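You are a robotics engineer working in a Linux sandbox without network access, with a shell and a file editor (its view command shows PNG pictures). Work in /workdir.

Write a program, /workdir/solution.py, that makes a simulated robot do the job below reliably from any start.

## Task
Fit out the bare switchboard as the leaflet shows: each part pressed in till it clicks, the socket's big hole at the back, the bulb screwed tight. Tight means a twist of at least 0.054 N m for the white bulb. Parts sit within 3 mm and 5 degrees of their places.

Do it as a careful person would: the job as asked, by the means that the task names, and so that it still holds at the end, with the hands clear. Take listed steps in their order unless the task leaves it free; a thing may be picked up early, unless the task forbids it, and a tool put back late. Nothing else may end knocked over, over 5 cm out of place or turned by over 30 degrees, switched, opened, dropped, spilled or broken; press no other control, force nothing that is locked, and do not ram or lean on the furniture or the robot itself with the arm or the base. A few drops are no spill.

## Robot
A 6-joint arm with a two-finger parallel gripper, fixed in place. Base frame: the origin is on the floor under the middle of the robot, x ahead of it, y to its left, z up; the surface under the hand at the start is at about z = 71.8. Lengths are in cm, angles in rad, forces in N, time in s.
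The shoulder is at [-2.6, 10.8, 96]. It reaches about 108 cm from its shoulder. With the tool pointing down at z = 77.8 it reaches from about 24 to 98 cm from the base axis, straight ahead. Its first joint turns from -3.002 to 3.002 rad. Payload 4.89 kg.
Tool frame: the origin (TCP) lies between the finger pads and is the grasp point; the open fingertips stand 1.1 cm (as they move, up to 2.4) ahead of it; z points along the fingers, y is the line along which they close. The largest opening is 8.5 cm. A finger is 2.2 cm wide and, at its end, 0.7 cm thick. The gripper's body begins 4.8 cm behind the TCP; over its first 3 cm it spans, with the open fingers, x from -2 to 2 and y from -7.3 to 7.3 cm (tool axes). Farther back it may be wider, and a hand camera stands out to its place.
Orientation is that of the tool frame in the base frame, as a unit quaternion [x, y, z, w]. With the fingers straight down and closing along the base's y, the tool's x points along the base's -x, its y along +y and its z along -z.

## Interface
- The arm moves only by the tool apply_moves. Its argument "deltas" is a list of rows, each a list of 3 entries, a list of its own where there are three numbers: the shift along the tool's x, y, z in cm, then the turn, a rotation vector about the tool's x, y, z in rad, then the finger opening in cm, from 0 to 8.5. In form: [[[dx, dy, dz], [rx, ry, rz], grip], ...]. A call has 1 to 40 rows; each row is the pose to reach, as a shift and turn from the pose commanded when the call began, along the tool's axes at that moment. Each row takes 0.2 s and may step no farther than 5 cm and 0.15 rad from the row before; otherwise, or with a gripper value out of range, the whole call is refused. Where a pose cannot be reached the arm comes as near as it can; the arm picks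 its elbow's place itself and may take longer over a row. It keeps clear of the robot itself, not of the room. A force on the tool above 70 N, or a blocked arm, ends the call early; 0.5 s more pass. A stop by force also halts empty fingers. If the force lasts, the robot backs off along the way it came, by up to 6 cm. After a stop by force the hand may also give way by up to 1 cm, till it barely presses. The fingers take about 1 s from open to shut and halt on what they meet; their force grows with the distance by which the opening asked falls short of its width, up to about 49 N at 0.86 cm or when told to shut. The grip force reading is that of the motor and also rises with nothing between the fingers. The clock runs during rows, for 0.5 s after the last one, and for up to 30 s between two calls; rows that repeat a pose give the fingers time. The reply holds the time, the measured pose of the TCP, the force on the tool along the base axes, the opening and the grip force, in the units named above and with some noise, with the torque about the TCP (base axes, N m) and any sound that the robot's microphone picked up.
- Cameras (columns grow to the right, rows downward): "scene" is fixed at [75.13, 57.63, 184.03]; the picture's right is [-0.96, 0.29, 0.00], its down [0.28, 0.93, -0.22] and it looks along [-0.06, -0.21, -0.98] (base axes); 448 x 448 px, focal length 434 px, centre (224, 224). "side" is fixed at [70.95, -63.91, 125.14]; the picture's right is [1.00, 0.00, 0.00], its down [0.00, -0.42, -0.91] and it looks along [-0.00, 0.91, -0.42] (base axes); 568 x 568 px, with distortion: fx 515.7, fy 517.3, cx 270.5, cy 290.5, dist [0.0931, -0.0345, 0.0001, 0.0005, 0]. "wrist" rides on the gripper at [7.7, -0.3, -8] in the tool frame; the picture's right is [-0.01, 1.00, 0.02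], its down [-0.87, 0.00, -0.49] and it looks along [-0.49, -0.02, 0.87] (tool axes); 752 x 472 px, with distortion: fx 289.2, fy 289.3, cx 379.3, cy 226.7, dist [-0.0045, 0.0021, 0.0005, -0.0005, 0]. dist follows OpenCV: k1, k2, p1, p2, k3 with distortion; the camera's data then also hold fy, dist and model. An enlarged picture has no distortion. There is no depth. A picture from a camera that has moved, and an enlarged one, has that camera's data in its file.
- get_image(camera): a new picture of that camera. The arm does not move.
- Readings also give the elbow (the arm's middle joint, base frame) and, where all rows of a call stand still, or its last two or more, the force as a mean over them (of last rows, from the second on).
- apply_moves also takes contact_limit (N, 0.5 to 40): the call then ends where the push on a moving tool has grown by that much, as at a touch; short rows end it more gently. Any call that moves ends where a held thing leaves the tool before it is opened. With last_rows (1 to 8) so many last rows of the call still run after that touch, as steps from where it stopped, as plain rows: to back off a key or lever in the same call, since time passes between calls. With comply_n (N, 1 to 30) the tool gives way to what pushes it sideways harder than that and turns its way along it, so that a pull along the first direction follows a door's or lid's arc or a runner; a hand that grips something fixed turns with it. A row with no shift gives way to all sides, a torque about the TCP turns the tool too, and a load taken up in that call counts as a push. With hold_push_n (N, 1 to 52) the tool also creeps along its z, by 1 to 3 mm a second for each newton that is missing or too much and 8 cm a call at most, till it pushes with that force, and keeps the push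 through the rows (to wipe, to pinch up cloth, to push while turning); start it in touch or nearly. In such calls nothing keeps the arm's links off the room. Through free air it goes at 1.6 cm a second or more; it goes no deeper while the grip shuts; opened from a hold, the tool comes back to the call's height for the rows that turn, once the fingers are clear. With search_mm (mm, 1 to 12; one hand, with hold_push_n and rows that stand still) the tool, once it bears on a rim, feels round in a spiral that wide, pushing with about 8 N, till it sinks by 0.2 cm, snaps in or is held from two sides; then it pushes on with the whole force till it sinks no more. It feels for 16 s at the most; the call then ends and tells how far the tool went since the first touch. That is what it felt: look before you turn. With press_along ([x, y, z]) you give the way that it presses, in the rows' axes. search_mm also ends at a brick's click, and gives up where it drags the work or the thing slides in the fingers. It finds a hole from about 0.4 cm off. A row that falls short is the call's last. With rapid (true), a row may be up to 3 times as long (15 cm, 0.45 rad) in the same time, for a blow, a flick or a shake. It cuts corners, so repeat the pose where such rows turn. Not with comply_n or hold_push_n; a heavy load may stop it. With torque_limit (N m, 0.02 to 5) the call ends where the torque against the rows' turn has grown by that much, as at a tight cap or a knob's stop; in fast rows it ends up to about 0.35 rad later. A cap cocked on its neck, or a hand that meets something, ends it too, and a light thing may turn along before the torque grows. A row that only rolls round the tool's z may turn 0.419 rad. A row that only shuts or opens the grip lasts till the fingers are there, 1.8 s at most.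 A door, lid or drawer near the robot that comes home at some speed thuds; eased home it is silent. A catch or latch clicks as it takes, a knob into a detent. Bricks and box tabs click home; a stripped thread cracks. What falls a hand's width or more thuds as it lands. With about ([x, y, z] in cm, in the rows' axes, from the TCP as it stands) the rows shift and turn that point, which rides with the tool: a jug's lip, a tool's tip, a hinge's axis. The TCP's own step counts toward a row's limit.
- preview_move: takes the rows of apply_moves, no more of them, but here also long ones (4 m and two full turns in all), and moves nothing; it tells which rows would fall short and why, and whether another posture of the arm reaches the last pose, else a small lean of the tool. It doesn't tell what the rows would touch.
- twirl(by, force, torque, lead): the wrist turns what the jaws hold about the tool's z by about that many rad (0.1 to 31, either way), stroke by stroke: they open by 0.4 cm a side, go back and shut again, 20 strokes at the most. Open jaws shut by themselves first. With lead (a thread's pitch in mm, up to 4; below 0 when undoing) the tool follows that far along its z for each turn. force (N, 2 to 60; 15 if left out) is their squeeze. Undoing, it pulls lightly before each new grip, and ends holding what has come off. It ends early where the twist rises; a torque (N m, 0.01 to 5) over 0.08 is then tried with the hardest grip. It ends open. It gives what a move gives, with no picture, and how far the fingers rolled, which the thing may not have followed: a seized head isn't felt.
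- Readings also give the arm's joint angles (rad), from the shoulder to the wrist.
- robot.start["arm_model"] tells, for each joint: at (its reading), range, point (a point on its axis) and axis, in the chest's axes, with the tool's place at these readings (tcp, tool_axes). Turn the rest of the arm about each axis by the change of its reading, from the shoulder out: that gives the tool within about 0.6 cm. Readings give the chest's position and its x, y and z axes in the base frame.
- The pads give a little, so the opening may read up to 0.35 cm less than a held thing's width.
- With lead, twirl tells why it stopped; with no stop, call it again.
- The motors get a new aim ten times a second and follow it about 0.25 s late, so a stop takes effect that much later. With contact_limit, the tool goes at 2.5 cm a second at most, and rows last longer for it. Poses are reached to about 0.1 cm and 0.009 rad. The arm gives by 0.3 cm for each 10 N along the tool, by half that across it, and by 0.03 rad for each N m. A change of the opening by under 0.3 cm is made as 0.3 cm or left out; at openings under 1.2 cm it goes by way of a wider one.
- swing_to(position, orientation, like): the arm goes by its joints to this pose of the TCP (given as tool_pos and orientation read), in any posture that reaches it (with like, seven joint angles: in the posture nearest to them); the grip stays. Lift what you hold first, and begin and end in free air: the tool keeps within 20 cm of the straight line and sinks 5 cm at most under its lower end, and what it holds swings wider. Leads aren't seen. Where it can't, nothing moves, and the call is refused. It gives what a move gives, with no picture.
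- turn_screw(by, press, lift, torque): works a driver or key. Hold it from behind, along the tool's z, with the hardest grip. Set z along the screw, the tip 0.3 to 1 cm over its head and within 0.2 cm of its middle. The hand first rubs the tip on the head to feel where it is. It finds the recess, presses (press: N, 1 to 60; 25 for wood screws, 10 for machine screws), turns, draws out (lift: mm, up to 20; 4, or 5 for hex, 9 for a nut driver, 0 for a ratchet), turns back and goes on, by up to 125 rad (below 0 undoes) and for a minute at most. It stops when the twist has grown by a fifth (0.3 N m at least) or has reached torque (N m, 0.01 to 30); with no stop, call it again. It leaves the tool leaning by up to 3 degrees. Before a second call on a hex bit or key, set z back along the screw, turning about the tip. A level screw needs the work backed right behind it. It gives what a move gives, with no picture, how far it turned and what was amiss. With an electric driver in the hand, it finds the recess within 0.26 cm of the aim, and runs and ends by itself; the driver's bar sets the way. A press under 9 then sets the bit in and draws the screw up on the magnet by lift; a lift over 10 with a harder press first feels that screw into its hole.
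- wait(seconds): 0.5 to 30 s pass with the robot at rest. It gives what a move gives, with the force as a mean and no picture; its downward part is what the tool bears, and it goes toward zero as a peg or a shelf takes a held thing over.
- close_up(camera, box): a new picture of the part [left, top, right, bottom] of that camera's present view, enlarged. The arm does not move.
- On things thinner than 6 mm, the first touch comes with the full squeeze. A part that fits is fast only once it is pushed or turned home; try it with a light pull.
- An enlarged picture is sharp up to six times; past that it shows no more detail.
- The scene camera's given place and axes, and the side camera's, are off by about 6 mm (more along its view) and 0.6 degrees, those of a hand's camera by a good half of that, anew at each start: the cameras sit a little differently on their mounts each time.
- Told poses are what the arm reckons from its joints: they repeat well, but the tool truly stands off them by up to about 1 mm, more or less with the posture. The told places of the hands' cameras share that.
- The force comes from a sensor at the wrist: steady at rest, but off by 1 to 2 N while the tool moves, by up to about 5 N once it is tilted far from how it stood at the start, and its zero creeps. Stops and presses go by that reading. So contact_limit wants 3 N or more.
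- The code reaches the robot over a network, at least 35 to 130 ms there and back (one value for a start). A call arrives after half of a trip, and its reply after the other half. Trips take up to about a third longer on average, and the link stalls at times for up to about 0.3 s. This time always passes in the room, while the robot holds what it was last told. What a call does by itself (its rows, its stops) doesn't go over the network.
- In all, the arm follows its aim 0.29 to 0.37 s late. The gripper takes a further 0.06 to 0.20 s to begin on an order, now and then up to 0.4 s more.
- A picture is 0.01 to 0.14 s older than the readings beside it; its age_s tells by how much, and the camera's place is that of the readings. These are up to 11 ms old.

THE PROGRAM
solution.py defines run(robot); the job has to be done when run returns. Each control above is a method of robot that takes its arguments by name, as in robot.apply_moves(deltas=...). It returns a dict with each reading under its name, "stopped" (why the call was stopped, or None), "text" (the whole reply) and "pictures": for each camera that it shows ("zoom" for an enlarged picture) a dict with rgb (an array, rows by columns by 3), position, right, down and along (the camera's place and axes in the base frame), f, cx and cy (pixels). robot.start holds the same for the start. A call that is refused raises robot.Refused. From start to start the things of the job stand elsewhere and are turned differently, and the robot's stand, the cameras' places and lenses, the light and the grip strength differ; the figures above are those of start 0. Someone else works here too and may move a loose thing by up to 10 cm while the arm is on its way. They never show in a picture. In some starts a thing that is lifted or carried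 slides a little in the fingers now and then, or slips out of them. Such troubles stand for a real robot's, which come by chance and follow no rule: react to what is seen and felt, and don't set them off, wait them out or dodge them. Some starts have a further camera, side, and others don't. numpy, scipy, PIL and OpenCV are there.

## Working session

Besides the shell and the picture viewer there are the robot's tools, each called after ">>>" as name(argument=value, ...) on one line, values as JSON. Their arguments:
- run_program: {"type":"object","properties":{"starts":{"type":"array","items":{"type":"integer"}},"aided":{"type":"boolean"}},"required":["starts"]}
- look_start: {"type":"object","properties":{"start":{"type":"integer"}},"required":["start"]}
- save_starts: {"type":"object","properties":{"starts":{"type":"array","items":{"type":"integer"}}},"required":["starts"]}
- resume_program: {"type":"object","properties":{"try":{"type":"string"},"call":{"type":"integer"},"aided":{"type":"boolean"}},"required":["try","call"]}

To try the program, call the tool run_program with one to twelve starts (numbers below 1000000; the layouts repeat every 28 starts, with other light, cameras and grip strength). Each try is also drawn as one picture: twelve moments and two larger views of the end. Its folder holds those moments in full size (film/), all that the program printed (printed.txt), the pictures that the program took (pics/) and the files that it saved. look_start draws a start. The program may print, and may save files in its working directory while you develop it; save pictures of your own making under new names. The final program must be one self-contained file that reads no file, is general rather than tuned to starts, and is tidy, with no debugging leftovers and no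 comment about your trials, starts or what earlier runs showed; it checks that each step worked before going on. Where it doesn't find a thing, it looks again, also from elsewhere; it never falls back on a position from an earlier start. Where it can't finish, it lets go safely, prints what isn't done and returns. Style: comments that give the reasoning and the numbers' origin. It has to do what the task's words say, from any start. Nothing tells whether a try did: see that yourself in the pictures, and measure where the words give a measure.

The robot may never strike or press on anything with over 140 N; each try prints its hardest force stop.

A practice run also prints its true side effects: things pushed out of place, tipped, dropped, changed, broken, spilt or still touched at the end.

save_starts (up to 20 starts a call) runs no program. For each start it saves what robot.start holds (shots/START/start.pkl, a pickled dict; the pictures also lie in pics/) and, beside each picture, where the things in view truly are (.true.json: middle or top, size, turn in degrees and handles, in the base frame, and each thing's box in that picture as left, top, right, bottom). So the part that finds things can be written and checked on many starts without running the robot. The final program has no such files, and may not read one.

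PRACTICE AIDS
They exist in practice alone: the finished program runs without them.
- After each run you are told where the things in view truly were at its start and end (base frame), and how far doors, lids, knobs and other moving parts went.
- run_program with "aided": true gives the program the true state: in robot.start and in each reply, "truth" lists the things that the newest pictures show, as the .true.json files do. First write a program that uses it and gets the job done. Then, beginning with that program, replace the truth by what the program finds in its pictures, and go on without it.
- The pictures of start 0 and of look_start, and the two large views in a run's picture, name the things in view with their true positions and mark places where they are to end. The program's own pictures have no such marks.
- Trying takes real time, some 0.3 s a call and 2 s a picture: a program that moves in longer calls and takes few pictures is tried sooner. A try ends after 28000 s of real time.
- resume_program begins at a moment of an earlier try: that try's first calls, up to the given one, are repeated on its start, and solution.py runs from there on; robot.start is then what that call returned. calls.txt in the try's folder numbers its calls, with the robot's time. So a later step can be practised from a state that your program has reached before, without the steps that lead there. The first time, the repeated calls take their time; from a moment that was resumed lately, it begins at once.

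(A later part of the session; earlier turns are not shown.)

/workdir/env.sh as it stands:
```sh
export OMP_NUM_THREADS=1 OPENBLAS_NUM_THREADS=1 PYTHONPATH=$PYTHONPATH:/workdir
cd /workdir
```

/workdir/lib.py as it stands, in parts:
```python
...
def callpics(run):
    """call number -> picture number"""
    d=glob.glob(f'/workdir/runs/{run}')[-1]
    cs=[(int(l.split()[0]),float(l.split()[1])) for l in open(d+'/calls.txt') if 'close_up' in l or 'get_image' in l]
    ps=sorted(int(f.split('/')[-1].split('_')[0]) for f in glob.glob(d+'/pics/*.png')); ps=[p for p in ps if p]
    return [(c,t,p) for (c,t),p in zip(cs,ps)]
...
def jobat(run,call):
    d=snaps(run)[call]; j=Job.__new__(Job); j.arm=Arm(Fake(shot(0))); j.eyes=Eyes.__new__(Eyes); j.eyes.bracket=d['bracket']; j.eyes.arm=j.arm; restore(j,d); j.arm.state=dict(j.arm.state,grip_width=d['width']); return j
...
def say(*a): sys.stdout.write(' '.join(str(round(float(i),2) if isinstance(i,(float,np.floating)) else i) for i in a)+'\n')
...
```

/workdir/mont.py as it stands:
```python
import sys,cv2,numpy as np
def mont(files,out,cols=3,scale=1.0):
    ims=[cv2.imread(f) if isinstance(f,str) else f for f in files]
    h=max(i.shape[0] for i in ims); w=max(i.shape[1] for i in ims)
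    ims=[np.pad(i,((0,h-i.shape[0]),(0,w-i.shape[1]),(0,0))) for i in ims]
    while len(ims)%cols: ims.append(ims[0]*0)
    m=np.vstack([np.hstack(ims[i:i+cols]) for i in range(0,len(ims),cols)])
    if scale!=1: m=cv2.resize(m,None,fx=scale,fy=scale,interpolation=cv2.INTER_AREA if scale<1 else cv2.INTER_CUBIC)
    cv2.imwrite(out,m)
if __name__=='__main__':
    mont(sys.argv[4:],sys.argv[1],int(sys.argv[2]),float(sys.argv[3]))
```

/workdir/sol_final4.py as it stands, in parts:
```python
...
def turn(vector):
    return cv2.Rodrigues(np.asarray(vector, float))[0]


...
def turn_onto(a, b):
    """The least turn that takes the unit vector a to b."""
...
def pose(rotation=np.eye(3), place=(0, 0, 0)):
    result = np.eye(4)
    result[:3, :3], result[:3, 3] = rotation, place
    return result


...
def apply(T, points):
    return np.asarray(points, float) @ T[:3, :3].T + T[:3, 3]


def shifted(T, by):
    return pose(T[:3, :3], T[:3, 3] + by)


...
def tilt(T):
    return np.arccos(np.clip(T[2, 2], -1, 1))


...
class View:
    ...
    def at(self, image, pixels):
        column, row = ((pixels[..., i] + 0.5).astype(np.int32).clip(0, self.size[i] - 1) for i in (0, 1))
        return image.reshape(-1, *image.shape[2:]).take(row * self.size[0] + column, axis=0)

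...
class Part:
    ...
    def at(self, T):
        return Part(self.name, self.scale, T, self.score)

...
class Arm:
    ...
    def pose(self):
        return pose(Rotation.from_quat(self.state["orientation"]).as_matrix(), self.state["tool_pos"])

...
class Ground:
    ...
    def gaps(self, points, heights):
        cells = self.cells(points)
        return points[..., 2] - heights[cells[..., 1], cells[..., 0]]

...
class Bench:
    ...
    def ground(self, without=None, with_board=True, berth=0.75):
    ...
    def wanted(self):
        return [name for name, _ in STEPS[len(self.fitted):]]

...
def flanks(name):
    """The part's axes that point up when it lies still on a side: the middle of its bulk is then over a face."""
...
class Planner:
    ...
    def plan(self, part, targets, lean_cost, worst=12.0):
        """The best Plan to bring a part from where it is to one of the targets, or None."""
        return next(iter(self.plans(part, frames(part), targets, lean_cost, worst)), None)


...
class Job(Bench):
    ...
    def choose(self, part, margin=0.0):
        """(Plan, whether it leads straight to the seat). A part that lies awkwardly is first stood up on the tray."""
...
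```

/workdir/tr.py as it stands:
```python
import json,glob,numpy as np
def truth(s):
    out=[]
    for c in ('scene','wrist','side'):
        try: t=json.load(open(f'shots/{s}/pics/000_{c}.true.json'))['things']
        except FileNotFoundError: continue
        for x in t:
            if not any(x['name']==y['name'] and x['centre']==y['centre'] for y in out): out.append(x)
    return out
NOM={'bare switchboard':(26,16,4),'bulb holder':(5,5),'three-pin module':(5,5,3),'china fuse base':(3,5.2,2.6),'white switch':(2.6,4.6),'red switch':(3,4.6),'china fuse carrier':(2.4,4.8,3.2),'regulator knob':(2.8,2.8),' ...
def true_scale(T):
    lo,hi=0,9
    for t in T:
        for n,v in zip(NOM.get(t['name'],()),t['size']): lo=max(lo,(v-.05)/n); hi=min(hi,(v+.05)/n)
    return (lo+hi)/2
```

>>> run_program(starts=[490,491,492,493,494,495,496,497,498,499,500,501])

```text
start 490: the program ran to its end; ended at 866 s after 492 calls; force stops 0; side effects: none; picture: runs/044_start490/film.png
truly, at the start (base frame, cm): bare switchboard middle [65.1, 46.6, 74.7], turned -39.0 degrees; bulb holder middle [29.6, 73.6, 75.5], turned 29.0 degrees; three-pin module middle [38.4, 83.6, 75.0], turned -175.0 degrees; china fuse base middle [41.8, 63.8, 74.8], turned 115.0 degrees; pilot lamp middle [36.6, 56.7, 74.5], turned -131.0 degrees; white switch middle [22.5, 66.3, 74.5], turned -52.0 degrees; white switch middle [43.0, 47.6, 74.6], turned 119.0 degrees; fan regulator middle [28.4, 79.4, 74.8], turned -48.0 degrees; red switch middle [44.3, 58.8, 74.9], turned 91.0 degrees; china fuse carrier middle [48.2, 69.7, 75.1], turned 137.0 degrees; regulator knob middle [33.3, 63.5, 74.4], turned -24.0 degrees; blue adaptor middle [36.2, 73.3, 75.3], turned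 20.0 degrees; white bulb middle [53.6, 64.5, 77.1], turned -23.0 degrees; fittings board middle [40.5, 67.3, 73.5], turned -43.0 degrees; eggshell half middle [75.7, 55.1, 73.9], turned 25.0 degrees; blue jar lid middle [86.7, 55.5, 84.5], turned -70.0 degrees
truly, at the end (base frame, cm): bare switchboard middle [65.1, 46.6, 74.7], turned -39.0 degrees; bulb holder middle [60.6, 54.6, 77.3], turned -3.0 degrees; three-pin module middle [73.8, 43.9, 76.8], turned -38.0 degrees; china fuse base middle [65.7, 50.5, 76.6], turned -39.0 degrees; pilot lamp middle [69.2, 47.6, 76.7], turned -152.0 degrees; white switch middle [54.8, 49.7, 76.7], turned -39.0 degrees; white switch middle [58.5, 46.7, 76.7], turned 141.0 degrees; fan regulator middle [63.8, 42.6, 76.9], turned -129.0 degrees; red switch middle [69.2, 38.2, 76.7], turned 141.0 degrees; china fuse carrier middle [65.7, 50.5, 78.5], turned 141.0 degrees; regulator knob middle [63.8, 42.6, 78.6], turned -18.0 degrees; blue adaptor middle [73.9, 44.0, 78.7], turned -38.0 degrees; white bulb middle [60.6, 54.6, 81.4], turned -107.0 degrees; fittings board middle [40.5, 67.3, 73.5], turned -43.0 degrees
truly, parts that move: matchbox tray slides from 0 (shut) to 37 (open) mm: 0 at the start, 0 to 0 on the way, 0 at the end
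Each part has clicked in, and the bulb is tight.

start 491: the program ran to its end; ended at 829 s after 499 calls; force stops 1, the hardest at 70 N; side effects: none; picture: runs/044_start491/film.png
truly, at the start (base frame, cm): bare switchboard middle [79.0, 43.3, 73.8], turned -35.0 degrees; bulb holder middle [53.9, 78.3, 74.6], turned -161.0 degrees; three-pin module middle [56.2, 66.4, 74.1], turned -43.0 degrees; china fuse base middle [61.4, 62.7, 73.9], turned -15.0 degrees; pilot lamp middle [53.7, 51.8, 72.9], turned -47.0 degrees; white switch middle [45.4, 64.3, 74.0], turned 83.0 degrees; white switch middle [58.8, 47.3, 73.3], turned -28.0 degrees; fan regulator middle [41.9, 73.0, 73.5], turned -125.0 degrees; red switch middle [68.3, 58.5, 74.0], turned 160.0 degrees; china fuse carrier middle [66.6, 68.3, 74.2], turned 141.0 degrees; regulator knob middle [49.6, 68.8, 73.6], turned 15.0 degrees; blue adaptor middle [60.9, 73.1, 74.4], turned -36.0 degrees; white bulb middle [72.0, 63.8, 76.0], turned -175.0 degrees; fittings board middle [59.6, 65.6, 72.7], turned -39.0 degrees
truly, at the end (base frame, cm): bare switchboard middle [78.3, 43.2, 73.8], turned -35.0 degrees; bulb holder middle [73.6, 50.3, 76.3], turned -151.0 degrees; three-pin module middle [86.6, 41.2, 75.8], turned -35.0 degrees; china fuse base middle [78.6, 46.9, 75.6], turned -35.0 degrees; pilot lamp middle [82.1, 44.4, 75.7], turned -25.0 degrees; white switch middle [68.5, 45.5, 75.7], turned 145.0 degrees; white switch middle [72.1, 42.9, 75.7], turned -35.0 degrees; fan regulator middle [77.3, 39.3, 75.9], turned -35.0 degrees; red switch middle [82.6, 35.6, 75.7], turned 145.0 degrees; china fuse carrier middle [78.6, 46.9, 77.4], turned 145.0 degrees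; regulator knob middle [77.3, 39.3, 77.5], turned 10.0 degrees; blue adaptor middle [86.7, 41.4, 77.5], turned -35.0 degrees; white bulb middle [73.6, 50.3, 80.1], turned -101.0 degrees
truly, parts that move: matchbox tray slides from 0 (shut) to 34 (open) mm: 0 at the start, 0 to 0 on the way, 0 at the end; minus key slides from 0 (shut) to 2 (open) mm: -0 at the start, -0 to -0 on the way, -0 at the end
Trying again: the white switch is no longer where it was.
Each part has clicked in, and the bulb is tight.

start 492: the program ran to its end; ended at 874 s after 522 calls; force stops 0; side effects: none; picture: runs/044_start492/film.png
truly, at the start (base frame, cm): bare switchboard middle [77.6, 44.5, 73.5], turned -35.0 degrees; bulb holder middle [42.4, 68.6, 74.3], turned 132.0 degrees; three-pin module middle [43.8, 50.4, 73.6], turned 143.0 degrees; china fuse base middle [42.9, 76.6, 73.2], turned 4.0 degrees; pilot lamp middle [66.4, 62.5, 72.7], turned -30.0 degrees; white switch middle [33.7, 62.3, 73.8], turned 140.0 degrees; white switch middle [50.9, 50.6, 73.8], turned 4.0 degrees; fan regulator middle [47.2, 62.7, 74.0], turned -90.0 degrees; red switch middle [56.6, 50.2, 73.8], turned -69.0 degrees; china fuse carrier middle [57.3, 61.9, 73.9], turned 135.0 degrees; regulator knob middle [52.4, 57.7, 73.3], turned -123.0 degrees; blue adaptor middle [56.3, 71.3, 73.4], turned -131.0 degrees; white bulb middle [62.2, 57.0, 75.8], turned -161.0 degrees; fittings board middle [50.1, 60.0, 72.5], turned -45.0 degrees
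truly, at the end (base frame, cm): bare switchboard middle [77.6, 44.5, 73.5], turned -35.0 degrees; bulb holder middle [72.9, 51.6, 76.0], turned 79.0 degrees; three-pin module middle [85.9, 42.7, 75.5], turned -35.0 degrees; china fuse base middle [77.9, 48.2, 75.3], turned -35.0 degrees; pilot lamp middle [81.4, 45.8, 75.5], turned -106.0 degrees; white switch middle [71.5, 44.2, 75.5], turned 146.0 degrees; white switch middle [67.9, 46.7, 75.5], turned -34.0 degrees; fan regulator middle [76.6, 40.7, 75.7], turned -34.0 degrees; red switch middle [82.0, 37.0, 75.5], turned -35.0 degrees; china fuse carrier middle [77.9, 48.2, 77.1], turned 146.0 degrees; regulator knob middle [76.6, 40.7, 77.2], turned -142.0 degrees; blue adaptor middle [86.0, 42.8, 77.3], turned -35.0 degrees; white bulb middle [72.9, 51.6, 79.8], turned 28.0 degrees; fittings board middle [50.1, 60.0, 72.5], turned -45.0 degrees
truly, parts that move: matchbox tray slides from 0 (shut) to 38 (open) mm: 0 at the start, 0 to 0 on the way, 0 at the end; minus key slides from 0 (shut) to 2 (open) mm: -0 at the start, -0 to -0 on the way, -0 at the end
Each part has clicked in, and the bulb is tight.

start 493: the program ran to its end; ended at 973 s after 550 calls; force stops 0; side effects: none; picture: runs/044_start493/film.png
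truly, at the start (base frame, cm): bare switchboard middle [79.7, 25.9, 73.8], turned -44.0 degrees; bulb holder middle [42.1, 57.3, 74.6], turned -108.0 degrees; three-pin module middle [46.9, 64.7, 73.9], turned 0.0 degrees; china fuse base middle [58.1, 47.6, 73.9], turned 53.0 degrees; pilot lamp middle [50.6, 39.6, 73.6], turned -102.0 degrees; white switch middle [36.2, 54.7, 73.8], turned -91.0 degrees; white switch middle [53.4, 39.9, 74.0], turned -173.0 degrees; fan regulator middle [50.1, 53.8, 74.2], turned -73.0 degrees; red switch middle [59.7, 39.1, 74.0], turned 127.0 degrees; china fuse carrier middle [61.5, 52.4, 74.2], turned 131.0 degrees; regulator knob middle [44.8, 49.2, 73.6], turned -8.0 degrees; blue adaptor middle [56.7, 58.1, 74.3], turned -49.0 degrees; white bulb middle [80.0, 51.5, 73.7], turned 149.0 degrees; fittings board middle [54.1, 51.0, 72.7], turned -49.0 degrees
truly, at the end (base frame, cm): bare switchboard middle [79.7, 25.9, 73.8], turned -44.0 degrees; bulb holder middle [76.3, 33.7, 76.3], turned -155.0 degrees; three-pin module middle [87.6, 22.7, 75.7], turned -44.0 degrees; china fuse base middle [80.6, 29.5, 75.6], turned 136.0 degrees; pilot lamp middle [83.7, 26.5, 75.7], turned -112.0 degrees; white switch middle [73.7, 26.6, 75.7], turned -44.0 degrees; white switch middle [70.5, 29.7, 75.7], turned 136.0 degrees; fan regulator middle [78.1, 22.3, 75.9], turned -134.0 degrees; red switch middle [82.8, 17.8, 75.7], turned 136.0 degrees; china fuse carrier middle [80.6, 29.5, 77.3], turned 136.0 degrees; regulator knob middle [78.1, 22.3, 77.5], turned -34.0 degrees; blue adaptor middle [87.7, 22.8, 77.5], turned -44.0 degrees; white bulb middle [76.3, 33.7, 80.0], turned 126.0 degrees; fittings board middle [54.1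, 51.0, 72.7], turned -49.0 degrees
Trying again: the white switch is no longer where it was.
Each part has clicked in, and the bulb is tight.

start 494: the program ran to its end; ended at 921 s after 534 calls; force stops 0; side effects: none; picture: runs/044_start494/film.png
truly, at the start (base frame, cm): bare switchboard middle [84.2, 32.8, 73.1], turned -60.0 degrees; bulb holder middle [60.0, 59.0, 74.0], turned -47.0 degrees; three-pin module middle [61.6, 71.9, 73.4], turned 157.0 degrees; china fuse base middle [67.5, 44.6, 73.2], turned 27.0 degrees; pilot lamp middle [52.5, 46.9, 72.4], turned -138.0 degrees; white switch middle [48.2, 64.6, 73.4], turned 144.0 degrees; white switch middle [63.5, 40.3, 73.4], turned 114.0 degrees; fan regulator middle [55.0, 64.8, 73.6], turned 118.0 degrees; red switch middle [63.0, 54.1, 73.4], turned 141.0 degrees; china fuse carrier middle [46.5, 60.6, 73.1], turned 48.0 degrees; regulator knob middle [50.2, 54.9, 72.9], turned -82.0 degrees; blue adaptor middle [55.8, 52.5, 73.7], turned 89.0 degrees; white bulb middle [73.4, 50.9, 75.6], turned -1.0 degrees; fittings board middle [60.7, 56.0, 72.0], turned -53.0 degrees
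truly, at the end (base frame, cm): bare switchboard middle [84.2, 32.8, 73.1], turned -60.0 degrees; bulb holder middle [82.8, 42.1, 75.8], turned -64.0 degrees; three-pin module middle [91.6, 27.2, 75.3], turned -59.0 degrees; china fuse base middle [86.2, 36.4, 75.0], turned -60.0 degrees; pilot lamp middle [88.5, 32.3, 75.2], turned -175.0 degrees; white switch middle [75.6, 39.5, 75.2], turned 120.0 degrees; white switch middle [78.0, 35.3, 75.2], turned 120.0 degrees; fan regulator middle [81.5, 29.5, 75.4], turned 31.0 degrees; red switch middle [85.1, 23.4, 75.2], turned 120.0 degrees; china fuse carrier middle [86.2, 36.4, 77.0], turned -59.0 degrees; regulator knob middle [81.5, 29.5, 77.1], turned -66.0 degrees; blue adaptor middle [91.7, 27.3, 77.2], turned -59.0 degrees; white bulb middle [82.8, 42.1, 80.0], turned 78.0 degrees
truly, parts that move: power key slides from 0 (shut) to 2 (open) mm: -0 at the start, -0 to -0 on the way, -0 at the end; matchbox tray slides from 0 (shut) to 37 (open) mm: 0 at the start, 0 to 0 on the way, 0 at the end; brass gas spindle turns from 0 (shut) to 160 (open) degrees: 0 at the start, 0 to 0 on the way, 0 at the end; plus key slides from 0 (shut) to 2 (open) mm: -0 at the start, -0 to -0 on the way, -0 at the end
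Each part has clicked in, and the bulb is tight.

start 495: the program ran to its end; ended at 803 s after 479 calls; force stops 0; side effects: none; picture: runs/044_start495/film.png
truly, at the start (base frame, cm): bare switchboard middle [63.7, 45.3, 73.4], turned -34.0 degrees; bulb holder middle [38.4, 70.8, 74.3], turned -79.0 degrees; three-pin module middle [36.1, 88.9, 73.4], turned -177.0 degrees; china fuse base middle [45.0, 65.2, 73.5], turned 160.0 degrees; pilot lamp middle [32.9, 65.7, 73.2], turned 34.0 degrees; white switch middle [25.6, 68.8, 73.7], turned -107.0 degrees; white switch middle [46.4, 54.5, 73.7], turned -55.0 degrees; fan regulator middle [29.2, 75.3, 73.9], turned -28.0 degrees; red switch middle [50.7, 60.9, 73.7], turned -110.0 degrees; china fuse carrier middle [48.1, 71.8, 73.8], turned 141.0 degrees; regulator knob middle [33.7, 61.9, 73.1], turned -129.0 degrees; blue adaptor middle [44.2, 82.7, 73.2], turned -60.0 degrees; white bulb middle [54.1, 67.0, 75.8], turned -91.0 degrees
truly, at the end (base frame, cm): bare switchboard middle [63.7, 45.3, 73.4], turned -34.0 degrees; bulb holder middle [58.5, 53.1, 76.1], turned -53.0 degrees; three-pin module middle [72.9, 43.4, 75.5], turned -34.0 degrees; china fuse base middle [64.0, 49.4, 75.3], turned 146.0 degrees; pilot lamp middle [67.9, 46.7, 75.5], turned 81.0 degrees; white switch middle [53.0, 47.7, 75.5], turned -34.0 degrees; white switch middle [57.1, 44.9, 75.5], turned -34.0 degrees; fan regulator middle [62.7, 41.1, 75.7], turned -124.0 degrees; red switch middle [68.6, 37.1, 75.5], turned 146.0 degrees; china fuse carrier middle [64.0, 49.4, 77.3], turned 146.0 degrees; regulator knob middle [62.7, 41.1, 77.4], turned 167.0 degrees; blue adaptor middle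 [73.0, 43.5, 77.5], turned -34.0 degrees; white bulb middle [58.5, 53.1, 80.3], turned -11.0 degrees
truly, parts that move: matchbox tray slides from 0 (shut) to 38 (open) mm: 0 at the start, 0 to 0 on the way, 0 at the end
Each part has clicked in, and the bulb is tight.

start 496: the program ran to its end; ended at 981 s after 557 calls; force stops 0; side effects: none; picture: runs/044_start496/film.png
truly, at the start (base frame, cm): bare switchboard middle [76.8, 50.5, 73.3], turned -45.0 degrees; bulb holder middle [49.2, 73.2, 74.1], turned -152.0 degrees; three-pin module middle [52.5, 87.0, 72.8], turned -158.0 degrees; china fuse base middle [60.3, 62.1, 73.4], turned 121.0 degrees; pilot lamp middle [33.9, 75.6, 72.4], turned -76.0 degrees; white switch middle [38.9, 68.5, 73.5], turned 77.0 degrees; white switch middle [56.9, 53.6, 73.5], turned 168.0 degrees; fan regulator middle [40.4, 82.2, 73.0], turned 41.0 degrees; red switch middle [50.7, 65.7, 73.5], turned 142.0 degrees; china fuse carrier middle [59.6, 71.0, 73.7], turned 138.0 degrees; regulator knob middle [40.7, 64.4, 72.8], turned -141.0 degrees; blue adaptor middle [54.1, 76.2, 73.9], turned -42.0 degrees; white bulb middle [66.6, 71.0, 73.7], turned 85.0 degrees
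truly, at the end (base frame, cm): bare switchboard middle [75.5, 50.3, 73.3], turned -45.0 degrees; bulb holder middle [72.0, 58.2, 75.8], turned -151.0 degrees; three-pin module middle [83.4, 47.0, 75.3], turned -45.0 degrees; china fuse base middle [76.4, 54.0, 75.1], turned 135.0 degrees; pilot lamp middle [79.5, 50.9, 75.2], turned 155.0 degrees; white switch middle [66.1, 54.3, 75.2], turned 135.0 degrees; white switch middle [69.3, 51.1, 75.2], turned 136.0 degrees; fan regulator middle [73.8, 46.7, 75.4], turned -44.0 degrees; red switch middle [78.6, 42.0, 75.2], turned 135.0 degrees; china fuse carrier middle [76.4, 54.0, 76.9], turned 136.0 degrees; regulator knob middle [73.8, 46.7, 77.0], turned -175.0 degrees; blue adaptor middle [83.6, 47.1, 77.1], turned -44.0 degrees; white bulb middle [72.0, 58.2, 79.7], turned 139.0 degrees
truly, parts that move: matchbox tray slides from 0 (shut) to 36 (open) mm: 0 at the start, 0 to 0 on the way, 0 at the end
Each part has clicked in, and the bulb is tight.

start 497: the program ran to its end; ended at 837 s after 466 calls; force stops 0; side effects: none; picture: runs/044_start497/film.png
truly, at the start (base frame, cm): bare switchboard middle [89.9, 35.4, 73.8], turned -54.0 degrees; bulb holder middle [63.5, 62.7, 74.7], turned 103.0 degrees; three-pin module middle [55.5, 56.0, 74.1], turned -68.0 degrees; china fuse base middle [65.3, 54.6, 73.9], turned -157.0 degrees; pilot lamp middle [58.3, 50.6, 74.0], turned 83.0 degrees; white switch middle [52.0, 65.2, 74.0], turned -109.0 degrees; white switch middle [67.2, 44.7, 74.0], turned 63.0 degrees; fan regulator middle [64.2, 74.5, 74.3], turned -109.0 degrees; red switch middle [72.0, 51.9, 74.0], turned -14.0 degrees; china fuse carrier middle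 [73.4, 60.8, 74.2], turned 127.0 degrees; regulator knob middle [48.4, 62.1, 73.5], turned -21.0 degrees; blue adaptor middle [56.2, 71.5, 74.4], turned -158.0 degrees; white bulb middle [78.2, 54.4, 76.3], turned -140.0 degrees; fittings board middle [64.8, 59.7, 72.6], turned -53.0 degrees
truly, at the end (base frame, cm): bare switchboard middle [89.7, 35.7, 73.8], turned -52.0 degrees; bulb holder middle [87.0, 45.0, 76.6], turned 100.0 degrees; three-pin module middle [98.2, 30.7, 76.0], turned -52.0 degrees; china fuse base middle [91.3, 39.6, 75.8], turned 128.0 degrees; pilot lamp middle [94.3, 35.7, 76.0], turned 91.0 degrees; white switch middle [79.8, 41.5, 76.0], turned -52.0 degrees; white switch middle [82.9, 37.4, 76.0], turned 128.0 degrees; fan regulator middle [87.3, 31.8, 76.2], turned -143.0 degrees; red switch middle [91.9, 25.9, 76.0], turned -52.0 degrees; china fuse carrier middle [91.3, 39.6, 77.9], turned 128.0 degrees; regulator knob middle [87.3, 31.8, 78.0], turned -59.0 degrees; blue adaptor middle [98.3, 30.8, 78.1], turned -52.0 degrees; white bulb middle [87.0, 45.0, 81.0], turned 48.0 degrees
truly, parts that move: matchbox tray slides from 0 (shut) to 34 (open) mm: 0 at the start, 0 to 0 on the way, 0 at the end
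Each part has clicked in, and the bulb is tight.

start 498: the program ran to its end; ended at 914 s after 507 calls; force stops 1, the hardest at 70 N; side effects: none; picture: runs/044_start498/film.png
truly, at the start (base frame, cm): bare switchboard middle [79.1, 40.7, 73.1], turned -42.0 degrees; bulb holder middle [52.6, 70.4, 73.9], turned 52.0 degrees; three-pin module middle [54.3, 85.0, 72.6], turned 74.0 degrees; china fuse base middle [63.4, 60.0, 73.2], turned 29.0 degrees; pilot lamp middle [65.6, 53.7, 72.1], turned -121.0 degrees; white switch middle [41.4, 67.1, 73.3], turned 42.0 degrees; white switch middle [58.7, 56.3, 73.3], turned -133.0 degrees; fan regulator middle [46.4, 71.1, 73.5], turned 87.0 degrees; red switch middle [57.6, 63.8, 73.3], turned 102.0 degrees; china fuse carrier middle [62.3, 70.6, 73.4], turned 144.0 degrees; regulator knob middle [45.2, 62.0, 72.8], turned 79.0 degrees; blue adaptor middle [56.1, 75.3, 73.6], turned -40.0 degrees; white bulb middle [68.2, 66.4, 75.4], turned 38.0 degrees
truly, at the end (base frame, cm): bare switchboard middle [79.0, 40.7, 73.1], turned -42.0 degrees; bulb holder middle [75.1, 48.7, 75.6], turned -6.0 degrees; three-pin module middle [87.4, 37.6, 75.1], turned -42.0 degrees; china fuse base middle [79.8, 44.4, 74.9], turned -42.0 degrees; pilot lamp middle [83.1, 41.4, 75.1], turned -81.0 degrees; white switch middle [72.7, 41.2, 75.1], turned -42.0 degrees; white switch middle [69.2, 44.3, 75.1], turned -42.0 degrees; fan regulator middle [77.5, 36.8, 75.3], turned 138.0 degrees; red switch middle [82.6, 32.3, 75.1], turned -42.0 degrees; china fuse carrier middle [79.8, 44.4, 76.8], turned 138.0 degrees; regulator knob middle [77.5, 36.8, 76.9], turned 68.0 degrees; blue adaptor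 middle [87.5, 37.7, 77.0], turned -42.0 degrees; white bulb middle [75.1, 48.7, 79.6], turned 110.0 degrees
truly, parts that move: matchbox tray slides from 0 (shut) to 35 (open) mm: 0 at the start, 0 to 0 on the way, 0 at the end
Each part has clicked in, and the bulb is tight.

start 499: the program ran to its end; ended at 946 s after 552 calls; force stops 0; side effects: none; picture: runs/044_start499/film.png
truly, at the start (base frame, cm): bare switchboard middle [77.5, 55.4, 73.3], turned -48.0 degrees; bulb holder middle [35.7, 74.5, 74.2], turned 170.0 degrees; three-pin module middle [39.9, 82.1, 73.6], turned -60.0 degrees; china fuse base middle [47.6, 66.4, 73.4], turned 70.0 degrees; pilot lamp middle [44.0, 59.7, 73.6], turned 33.0 degrees; white switch middle [31.6, 68.3, 73.6], turned 35.0 degrees; white switch middle [48.0, 58.0, 73.6], turned 0.0 degrees; fan regulator middle [40.9, 70.2, 73.8], turned -41.0 degrees; red switch middle [55.0, 63.7, 73.6], turned 144.0 degrees; china fuse carrier middle [54.3, 73.8, 73.7], turned 146.0 degrees; regulator knob middle [30.2, 76.8, 72.3], turned 19.0 degrees; blue adaptor middle [53.6, 84.0, 72.8], turned 14.0 degrees; white bulb middle [63.6, 74.2, 73.7], turned 99.0 degrees
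truly, at the end (base frame, cm): bare switchboard middle [77.2, 55.6, 73.3], turned -47.0 degrees; bulb holder middle [73.8, 64.2, 76.0], turned -162.0 degrees; three-pin module middle [85.6, 51.7, 75.5], turned -47.0 degrees; china fuse base middle [78.3, 59.4, 75.3], turned 133.0 degrees; pilot lamp middle [81.5, 56.0, 75.4], turned 46.0 degrees; white switch middle [70.6, 56.6, 75.4], turned -47.0 degrees; white switch middle [67.3, 60.2, 75.4], turned -47.0 degrees; fan regulator middle [75.3, 51.7, 75.7], turned -137.0 degrees; red switch middle [80.2, 46.5, 75.4], turned 133.0 degrees; china fuse carrier middle [78.3, 59.4, 77.2], turned 134.0 degrees; regulator knob middle [75.3, 51.7, 77.4], turned -104.0 degrees; blue adaptor middle [85.8, 51.8, 77.4], turned -47.0 degrees; white bulb middle [73.8, 64.2, 80.2], turned 5.0 degrees
truly, parts that move: matchbox tray slides from 0 (shut) to 35 (open) mm: 0 at the start, 0 to 0 on the way, 0 at the end
Each part has clicked in, and the bulb is tight.

start 500: the program ran to its end; ended at 1127 s after 511 calls; force stops 0; side effects: none; picture: runs/044_start500/film.png
truly, at the start (base frame, cm): bare switchboard middle [70.8, 42.3, 73.4], turned -37.0 degrees; bulb holder middle [33.4, 61.5, 74.2], turned 146.0 degrees; three-pin module middle [37.7, 77.4, 73.7], turned -73.0 degrees; china fuse base middle [51.9, 57.6, 73.5], turned 101.0 degrees; pilot lamp middle [57.5, 55.0, 72.4], turned -44.0 degrees; white switch middle [26.9, 62.5, 73.6], turned 107.0 degrees; white switch middle [42.6, 46.4, 72.8], turned 30.0 degrees; fan regulator middle [32.7, 71.9, 73.8], turned -61.0 degrees; red switch middle [44.4, 62.8, 73.6], turned -27.0 degrees; china fuse carrier middle [49.3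, 67.4, 73.8], turned 139.0 degrees; regulator knob middle [38.0, 53.6, 73.1], turned 13.0 degrees; blue adaptor middle [43.0, 72.3, 74.0], turned -37.0 degrees; white bulb middle [55.3, 62.9, 75.8], turned 45.0 degrees
truly, at the end (base frame, cm): bare switchboard middle [70.8, 42.3, 73.4], turned -37.0 degrees; bulb holder middle [66.0, 50.1, 76.0], turned 79.0 degrees; three-pin module middle [79.6, 39.9, 75.5], turned -37.0 degrees; china fuse base middle [71.2, 46.2, 75.3], turned -37.0 degrees; pilot lamp middle [74.9, 43.5, 75.4], turned -44.0 degrees; white switch middle [60.4, 45.1, 75.4], turned 143.0 degrees; white switch middle [64.2, 42.2, 75.4], turned -37.0 degrees; fan regulator middle [69.6, 38.2, 75.6], turned -127.0 degrees; red switch middle [75.1, 34.0, 75.4], turned -37.0 degrees; china fuse carrier middle [71.2, 46.2, 77.2], turned 143.0 degrees; regulator knob middle [59.0, 51.0, 72.7], turned 167.0 degrees; blue adaptor middle [43.0, 72.3, 74.0], turned -37.0 degrees; white bulb middle [55.3, 62.9, 75.8], turned 45.0 degrees; fittings board middle [41.9, 64.2, 72.2], turned -37.0 degrees
truly, parts that move: power key slides from 0 (shut) to 2 (open) mm: -0 at the start, -0 to -0 on the way, -0 at the end; plus key slides from 0 (shut) to 2 (open) mm: -0 at the start, -0 to -0 on the way, -0 at the end; matchbox tray slides from 0 (shut) to 33 (open) mm: 0 at the start, 0 to 0 on the way, 0 at the end
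Trying again: stopped on the way: stopped in row 6: the held thing left the tool; the commanded pose is now the measured one.
Looking for the knob.
Trying again: there is no way to grip the knob.
Trying again: there is no way to grip the knob.
Trying again: there is no way to grip the knob.
Trying again: there is no way to grip the knob.
Trying again: there is no way to grip the knob.
Trying again: there is no way to grip the knob.
Trying again: there is no way to grip the knob.
Trying again: there is no way to grip the knob.
Trying again: there is no way to grip the knob.
Trying again: there is no way to grip the knob.
Trying again: there is no way to grip the knob.
Trying again: there is no way to grip the knob.
Trying again: there is no way to grip the knob.
Giving up: the knob could not be fitted.
Not done: the knob is not fitted; the adaptor is not fitted; the bulb is not fitted.

start 501: the program ran to its end; ended at 880 s after 526 calls; force stops 0; side effects: none; picture: runs/044_start501/film.png
truly, at the start (base frame, cm): bare switchboard middle [73.6, 44.1, 73.1], turned -37.0 degrees; bulb holder middle [39.0, 60.7, 74.0], turned -39.0 degrees; three-pin module middle [38.7, 76.2, 73.4], turned 162.0 degrees; china fuse base middle [44.0, 55.2, 73.2], turned -67.0 degrees; pilot lamp middle [47.6, 40.9, 72.1], turned -128.0 degrees; white switch middle [29.3, 56.9, 73.4], turned -128.0 degrees; white switch middle [42.9, 47.5, 73.4], turned 174.0 degrees; fan regulator middle [31.5, 64.6, 73.6], turned -118.0 degrees; red switch middle [50.1, 53.8, 73.4], turned 133.0 degrees; china fuse carrier middle [48.8, 63.2, 73.5], turned 140.0 degrees; regulator knob middle [52.3, 49.3, 72.9], turned -83.0 degrees; blue adaptor middle [42.6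, 68.6, 73.7], turned -40.0 degrees; white bulb middle [54.7, 58.3, 75.6], turned 45.0 degrees
truly, at the end (base frame, cm): bare switchboard middle [73.6, 44.2, 73.1], turned -37.0 degrees; bulb holder middle [68.7, 52.1, 75.9], turned -88.0 degrees; three-pin module middle [82.7, 41.7, 75.3], turned -36.0 degrees; china fuse base middle [74.0, 48.2, 75.1], turned -37.0 degrees; pilot lamp middle [77.8, 45.4, 75.2], turned 17.0 degrees; white switch middle [62.9, 47.0, 75.2], turned -37.0 degrees; white switch middle [66.9, 44.0, 75.2], turned 143.0 degrees; fan regulator middle [72.4, 39.9, 75.5], turned -37.0 degrees; red switch middle [78.1, 35.7, 75.2], turned -37.0 degrees; china fuse carrier middle [74.0, 48.2, 77.0], turned 144.0 degrees; regulator knob middle [72.4, 39.9, 77.2], turned -134.0 degrees; blue adaptor middle [82.8, 41.9, 77.3], turned -37.0 degrees; white bulb middle [68.7, 52.1, 80.0], turned -85.0 degrees; fittings board middle [41.1, 60.3, 72.0], turned -40.0 degrees
truly, parts that move: power key slides from 0 (shut) to 2 (open) mm: -0 at the start, -0 to -0 on the way, -0 at the end; plus key slides from 0 (shut) to 2 (open) mm: -0 at the start, -0 to -0 on the way, -0 at the end; matchbox tray slides from 0 (shut) to 39 (open) mm: 0 at the start, 0 to 0 on the way, 0 at the end; minus key slides from 0 (shut) to 2 (open) mm: -0 at the start, -0 to -0 on the way, -0 at the end
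Each part has clicked in, and the bulb is tight.
```

```bash
cd /workdir && . ./env.sh; python3 - <<'E'
exec(open('lib.py').read())
cp=callpics('044_start500'); say(cp[-12:])
E
tail -12 runs/044_start500/calls.txt | tr '\n' ';'
```

```text
[(481, 978.4, 533), (483, 980.5, 535), (485, 982.3, 537), (489, 1015.8, 541), (491, 1017.9, 543), (493, 1019.7, 545), (497, 1053.6, 550), (499, 1055.8, 552), (501, 1057.6, 554), (505, 1091.3, 558), (507, 1093.4, 560), (509, 1095.2, 562)]
500 1057.5 s apply_moves;501 1057.6 s close_up;502 1087.6 s apply_moves;503 1088.9 s apply_moves;504 1091.2 s apply_moves;505 1091.3 s close_up;506 1093.3 s apply_moves;507 1093.4 s close_up;508 1095.1 s apply_moves;509 1095.2 s close_up;510 1125.1 s apply_moves;511 1127.5 s apply_moves;
```

View /workdir/runs/044_start500/film.png

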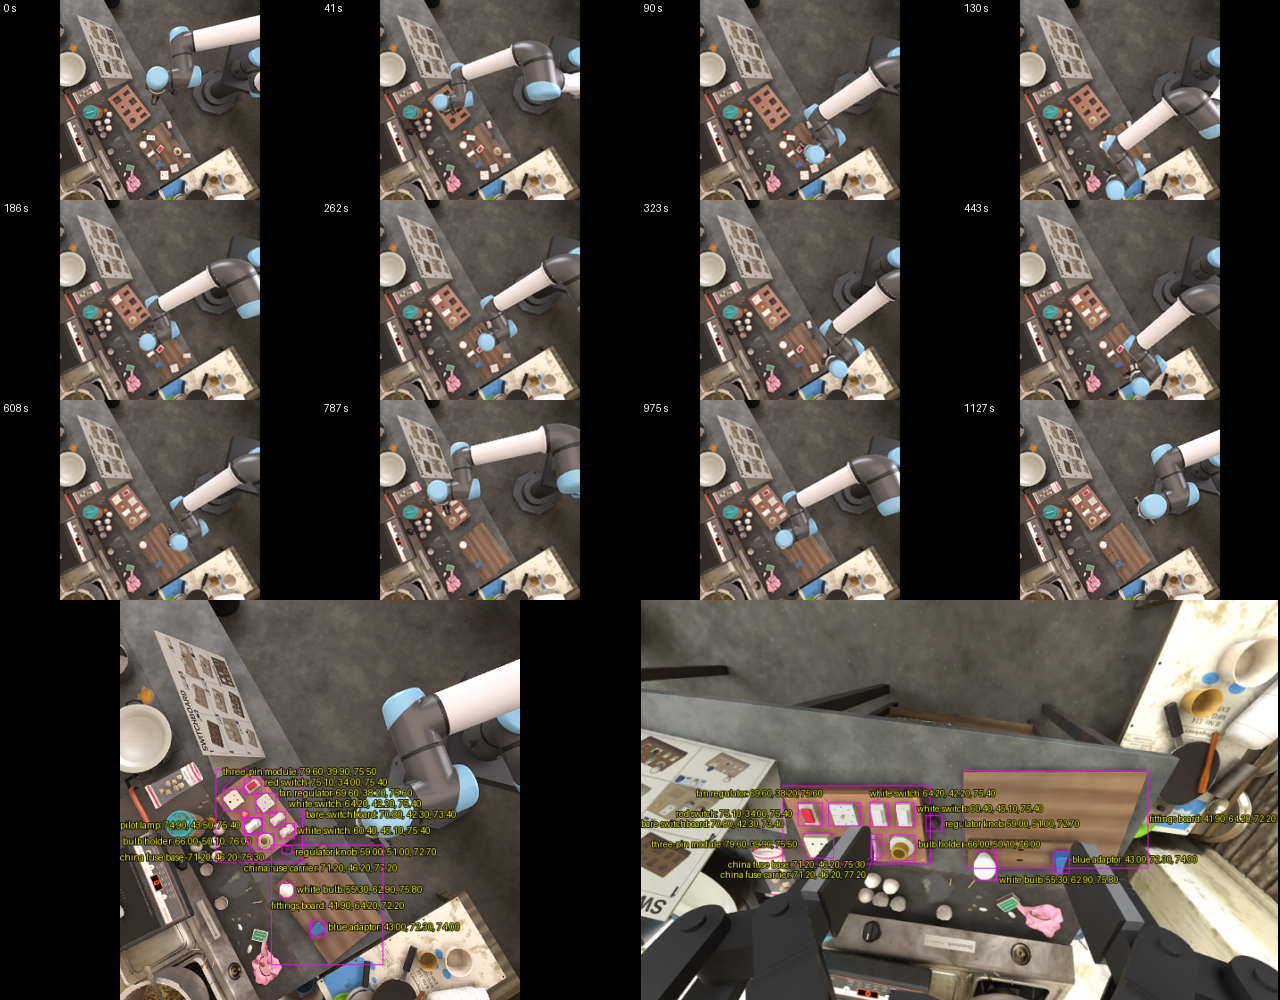

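```bash
cd /workdir && . ./env.sh && cmp solution.py sol_final4.py && python3 showc.py 2 0.8 044_start500:507,509 && python3 - <<'E'
exec(open('lib.py').read())
L=[l.split() for l in open('runs/044_start500/calls.txt')]
print=say
say([(a[0],a[1],a[3][:3]) for a in L[378:416]])
E
grep -n -A14 '"knob"' src/20_parts.py | cut -c1-170 | head -50
```

```text
[('379', '594.3', 'app'), ('380', '596.0', 'app'), ('381', '597.2', 'app'), ('382', '598.3', 'app'), ('383', '600.1', 'app'), ('384', '600.1', 'clo'), ('385', '601.9', 'app'), ('386', '601.9', 'clo'), ('387', '604.6', 'app'), ('388', '604.7', 'clo'), ('389', '606.4', 'app'), ('390', '606.5', 'clo'), ('391', '608.5', 'app'), ('392', '608.5', 'clo'), ('393', '610.5', 'app'), ('394', '612.7', 'app'), ('395', '614.4', 'app'), ('396', '615.9', 'app'), ('397', '617.4', 'app'), ('398', '617.4', 'clo'), ('399', '619.3', 'app'), ('400', '620.3', 'app'), ('401', '622.0', 'app'), ('402', '624.3', 'app'), ('403', '624.4', 'clo'), ('404', '626.5', 'app'), ('405', '626.5', 'clo'), ('406', '628.6', 'app'), ('407', '628.6', 'clo'), ('408', '630.8', 'app'), ('409', '630.9', 'clo'), ('410', '637.0', 'app'), ('411', '637.1', 'clo'), ('412', '639.0', 'app'), ('413', '639.0', 'clo'), ('414', '670.1', 'app'), ('415', '671.2', 'app'), ('416', '673.6', 'app')]
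77:    "knob": dict(
78-        solids=[("dark", np.vstack([rod(1.4, 0, 1.03), circle(1.32, 1.75), circle(1.2, 1.9)]))],
79-        marks=[("hole", circle(0.33, 0, n=12)[::-1])],
80-        grips=[grip(None, 2.78, 0.0, 1.5)],
81-        folds=0, depth=0.95, press=(None, 0, 1.9), blob=["dark"], rests=[Z, -Z], twins=(180,)),
82-    "adaptor": dict(
83-        solids=[("blue", adaptor_body())] + [("brass", rod(r, 0, 1.41, x, y, 12)) for x, y, r in PINS], marks=[],
84-        grips=[grip(Y, 3.9, 1.5, 3.45, 1.1, 0.15), grip(X, 3.64, 1.5, 3.45, 0, -1.09)],
85-        folds=1, depth=1.4, press=(None, 0, 3.58), blob=["blue"], rests=[Z, X, -X, Y], twins=(80, 120, 180, 240, 280)),
86-    "bulb": dict(
87-        solids=[("steel", np.vstack([circle(0.88, 0), rod(1.09, 0.2, 1.78)])), ("white", bulb_glass())], marks=[],
88-        grips=[grip(None, 4.45, 4.95, 5.05), grip(None, 2.18, 0.2, 1.78)],
89-        folds=0, depth=1.6, press=None, blob=["bright"], rests=[Z, X + 0.25 * Z]),
90-}
91-TUMBLED = {0: [X, -Z], 1: [X, -X, Y, -Y, -Z], 2: [X, Y, -Z], 4: [X, -Z]}  # other rests, by the number of folds
--
99:         ("fuse carrier", (-2, 3.4, 0.2)), ("knob", (1.5, -4, 1.0)),
100-         ("adaptor", (8.5, 3.4, 0.2)), ("bulb", (-8.5, 3.4, 1.18))]
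101:SHORT_CATCH = ("white switch", "red switch", "knob")  # these jump by 1 mm as they click in, the others by 4
102:GOES_ON = {"fuse carrier": "fuse base", "knob": "regulator", "adaptor": "socket", "bulb": "bulb holder"}
103-
104-ROUGH_TABLE = 71.8  # as the task tells it, good to about 1 cm; only the first search starts from it
105-SIZES = (0.94, 1.0, 1.06)  # the kit's sizes that this search tries
106-BOARD_HEIGHT = 4.0
107-BOARD_SOLIDS = [("wood", box(26, 16, -3.6, 0))]  # it stands on feet
108-BOARD_HOLES = [circle(1.93, 0, -8.5, 3.4), oblong(4.64, 4.64, 0, 8.5, 3.4), oblong(2.64, 4.84, 0, -2, 3.4),
109-               circle(0.82, 0, 2.6, 3.4), oblong(2.24, 4.24, 0, -10, -4), oblong(2.24, 4.24, 0, -5.2, -4),
110-               oblong(4.24, 4.24, 0, 1.5, -4), oblong(2.64, 4.24, 0, 8.5, -4)]
111-BOARD_MARKS = [("hole", hole) for hole in BOARD_HOLES] + [
112-    ("screw", circle(0.317, 0, x, y, 8)) for x, y, _ in oblong(24.4, 14.4, 0)]
113-
114-# The wooden tray that the parts come on, with a raised rack along its back; its origin is on the table.
115-TRAY_TOP = 0.85
116-TRAY_SOLIDS = [("wood", box(31, 22, 0, TRAY_TOP)), ("wood", box(22, 7, TRAY_TOP, 1.75, 3.7, 7))]
```

View /workdir/v/a.png

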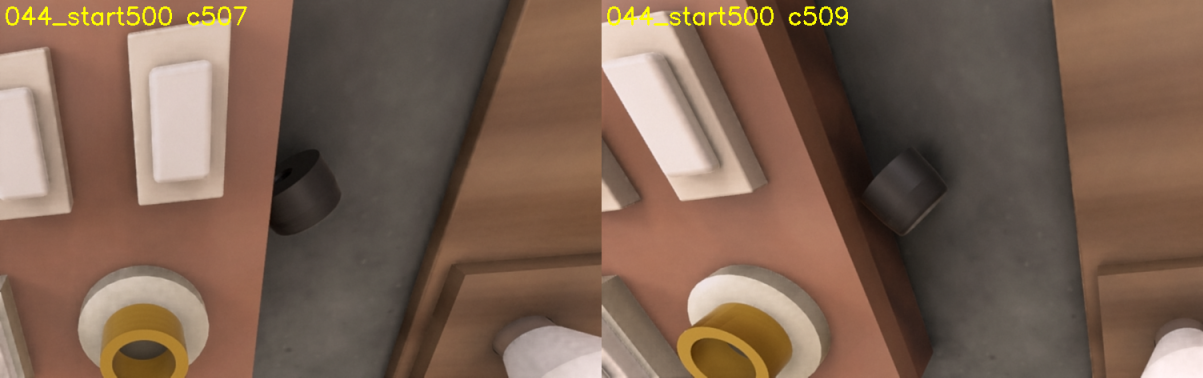

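```bash
cd /workdir && . ./env.sh && cat > exp/z12.py <<'E'
"""dropped parts against the board's wall: is there a plan, and after which slide?"""
exec(open('lib.py').read())
import os, collections
rng=np.random.default_rng(int(sys.argv[1])); runs=[os.path.basename(r) for r in sorted(glob.glob('runs/041*')) if '424' not in r]
t0=time.time(); res=collections.Counter()
while time.time()-t0<500:
    run=runs[rng.integers(len(runs))]; L=[l for l in open(f'runs/{run}/log.txt') if ' == ' in l]
    l=L[rng.choice([0,1,2,3,3,4,6,7,8,9,9,10,11])]; j=jobat(run,int(l.split()[0])); name=j.wanted()[0]; j.clutter=[]; j.felt=[]
    old=[p for p in j.loose if p.name==name]
    if not old: continue
    j.loose.remove(old[0]); ups=flanks(name)+[Z]*(name!='bulb'); up=ups[rng.integers(len(ups))]
    R=turn(Z*rng.uniform(0,6.28))@turn_onto(up,Z); c=old[0].shape.corners@R.T; s=j.scale
    wall=rng.choice(['left','left','front','back'])
    p={'left':(-13*s-c[:,0].max(),rng.uniform(-6,6)),'front':(rng.uniform(-11,8),-8*s-c[:,1].max()),'back':(rng.uniform(-11,8),8*s-c[:,1].min())}[wall]
    part=old[0].at(j.board@pose(R,(*p,-4*s-c[:,2].min()))); g=j.ground(with_board=False)
    if g.gaps(apply(part.pose,part.shape.corners),g.exact).min()<-0.1: continue
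    j.loose.append(part); way=j.board[:3,:3]@{'left':X,'front':Y,'back':-Y}[wall]; B=j.board
    for far in (0,2.3,4.6,None):
        if far is None: break
        j.board=shifted(B,way*far); plan,direct=j.choose(part)
        if plan: break
    res[far]+=1
    if far!=0: say(run,name,wall,round(np.degrees(tilt(part.pose))),far,plan and plan.cost)
    sys.stdout.flush()
say(dict(res))
E
(timeout 570 python3 exp/z12.py 0 > exp/z12_0.txt 2>&1 & timeout 570 python3 exp/z12.py 1 > exp/z12_1.txt 2>&1; wait); cat exp/z12_0.txt exp/z12_1.txt | cut -c1-200 | tail -70
```

```text
041_start488 red switch left 81 2.3 2.56
041_start481 knob left 90 2.3 6.94
041_start363 fuse base left 81 2.3 2.68
041_start473 red switch left 81 2.3 3.33
041_start488 red switch left 81 2.3 3.36
041_start481 white switch back 81 2.3 2.8
041_start486 regulator left 81 2.3 3.81
041_start486 fuse base left 81 2.3 2.4
041_start485 adaptor left 90 4.6 6.29
041_start363 pilot lamp front 90 2.3 5.69
041_start464 fuse carrier front 113 2.3 4.86
041_start473 knob left 90 2.3 7.82
041_start486 adaptor left 90 2.3 4.03
041_start488 pilot lamp back 90 2.3 5.22
041_start474 white switch back 81 2.3 3.55
041_start486 knob front 90 2.3 3.85
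{2.3: 15, 0: 12, 4.6: 1}
041_start484 white switch back 81 2.3 3.39
041_start487 fuse base back 81 2.3 3.37
041_start487 adaptor front 90 2.3 3.22
041_start481 white switch left 81 2.3 4.66
041_start489 fuse carrier back 108 4.6 4.92
041_start488 fuse carrier left 113 2.3 4.96
041_start363 red switch left 81 2.3 6.66
041_start487 adaptor left 90 2.3 4.69
041_start464 fuse carrier left 108 2.3 6.08
041_start473 regulator back 81 2.3 2.98
041_start464 bulb holder left 116 2.3 3.84
041_start363 adaptor left 90 4.6 6.6
041_start474 knob front 90 2.3 5.83
{2.3: 11, 0: 17, 4.6: 2}
```

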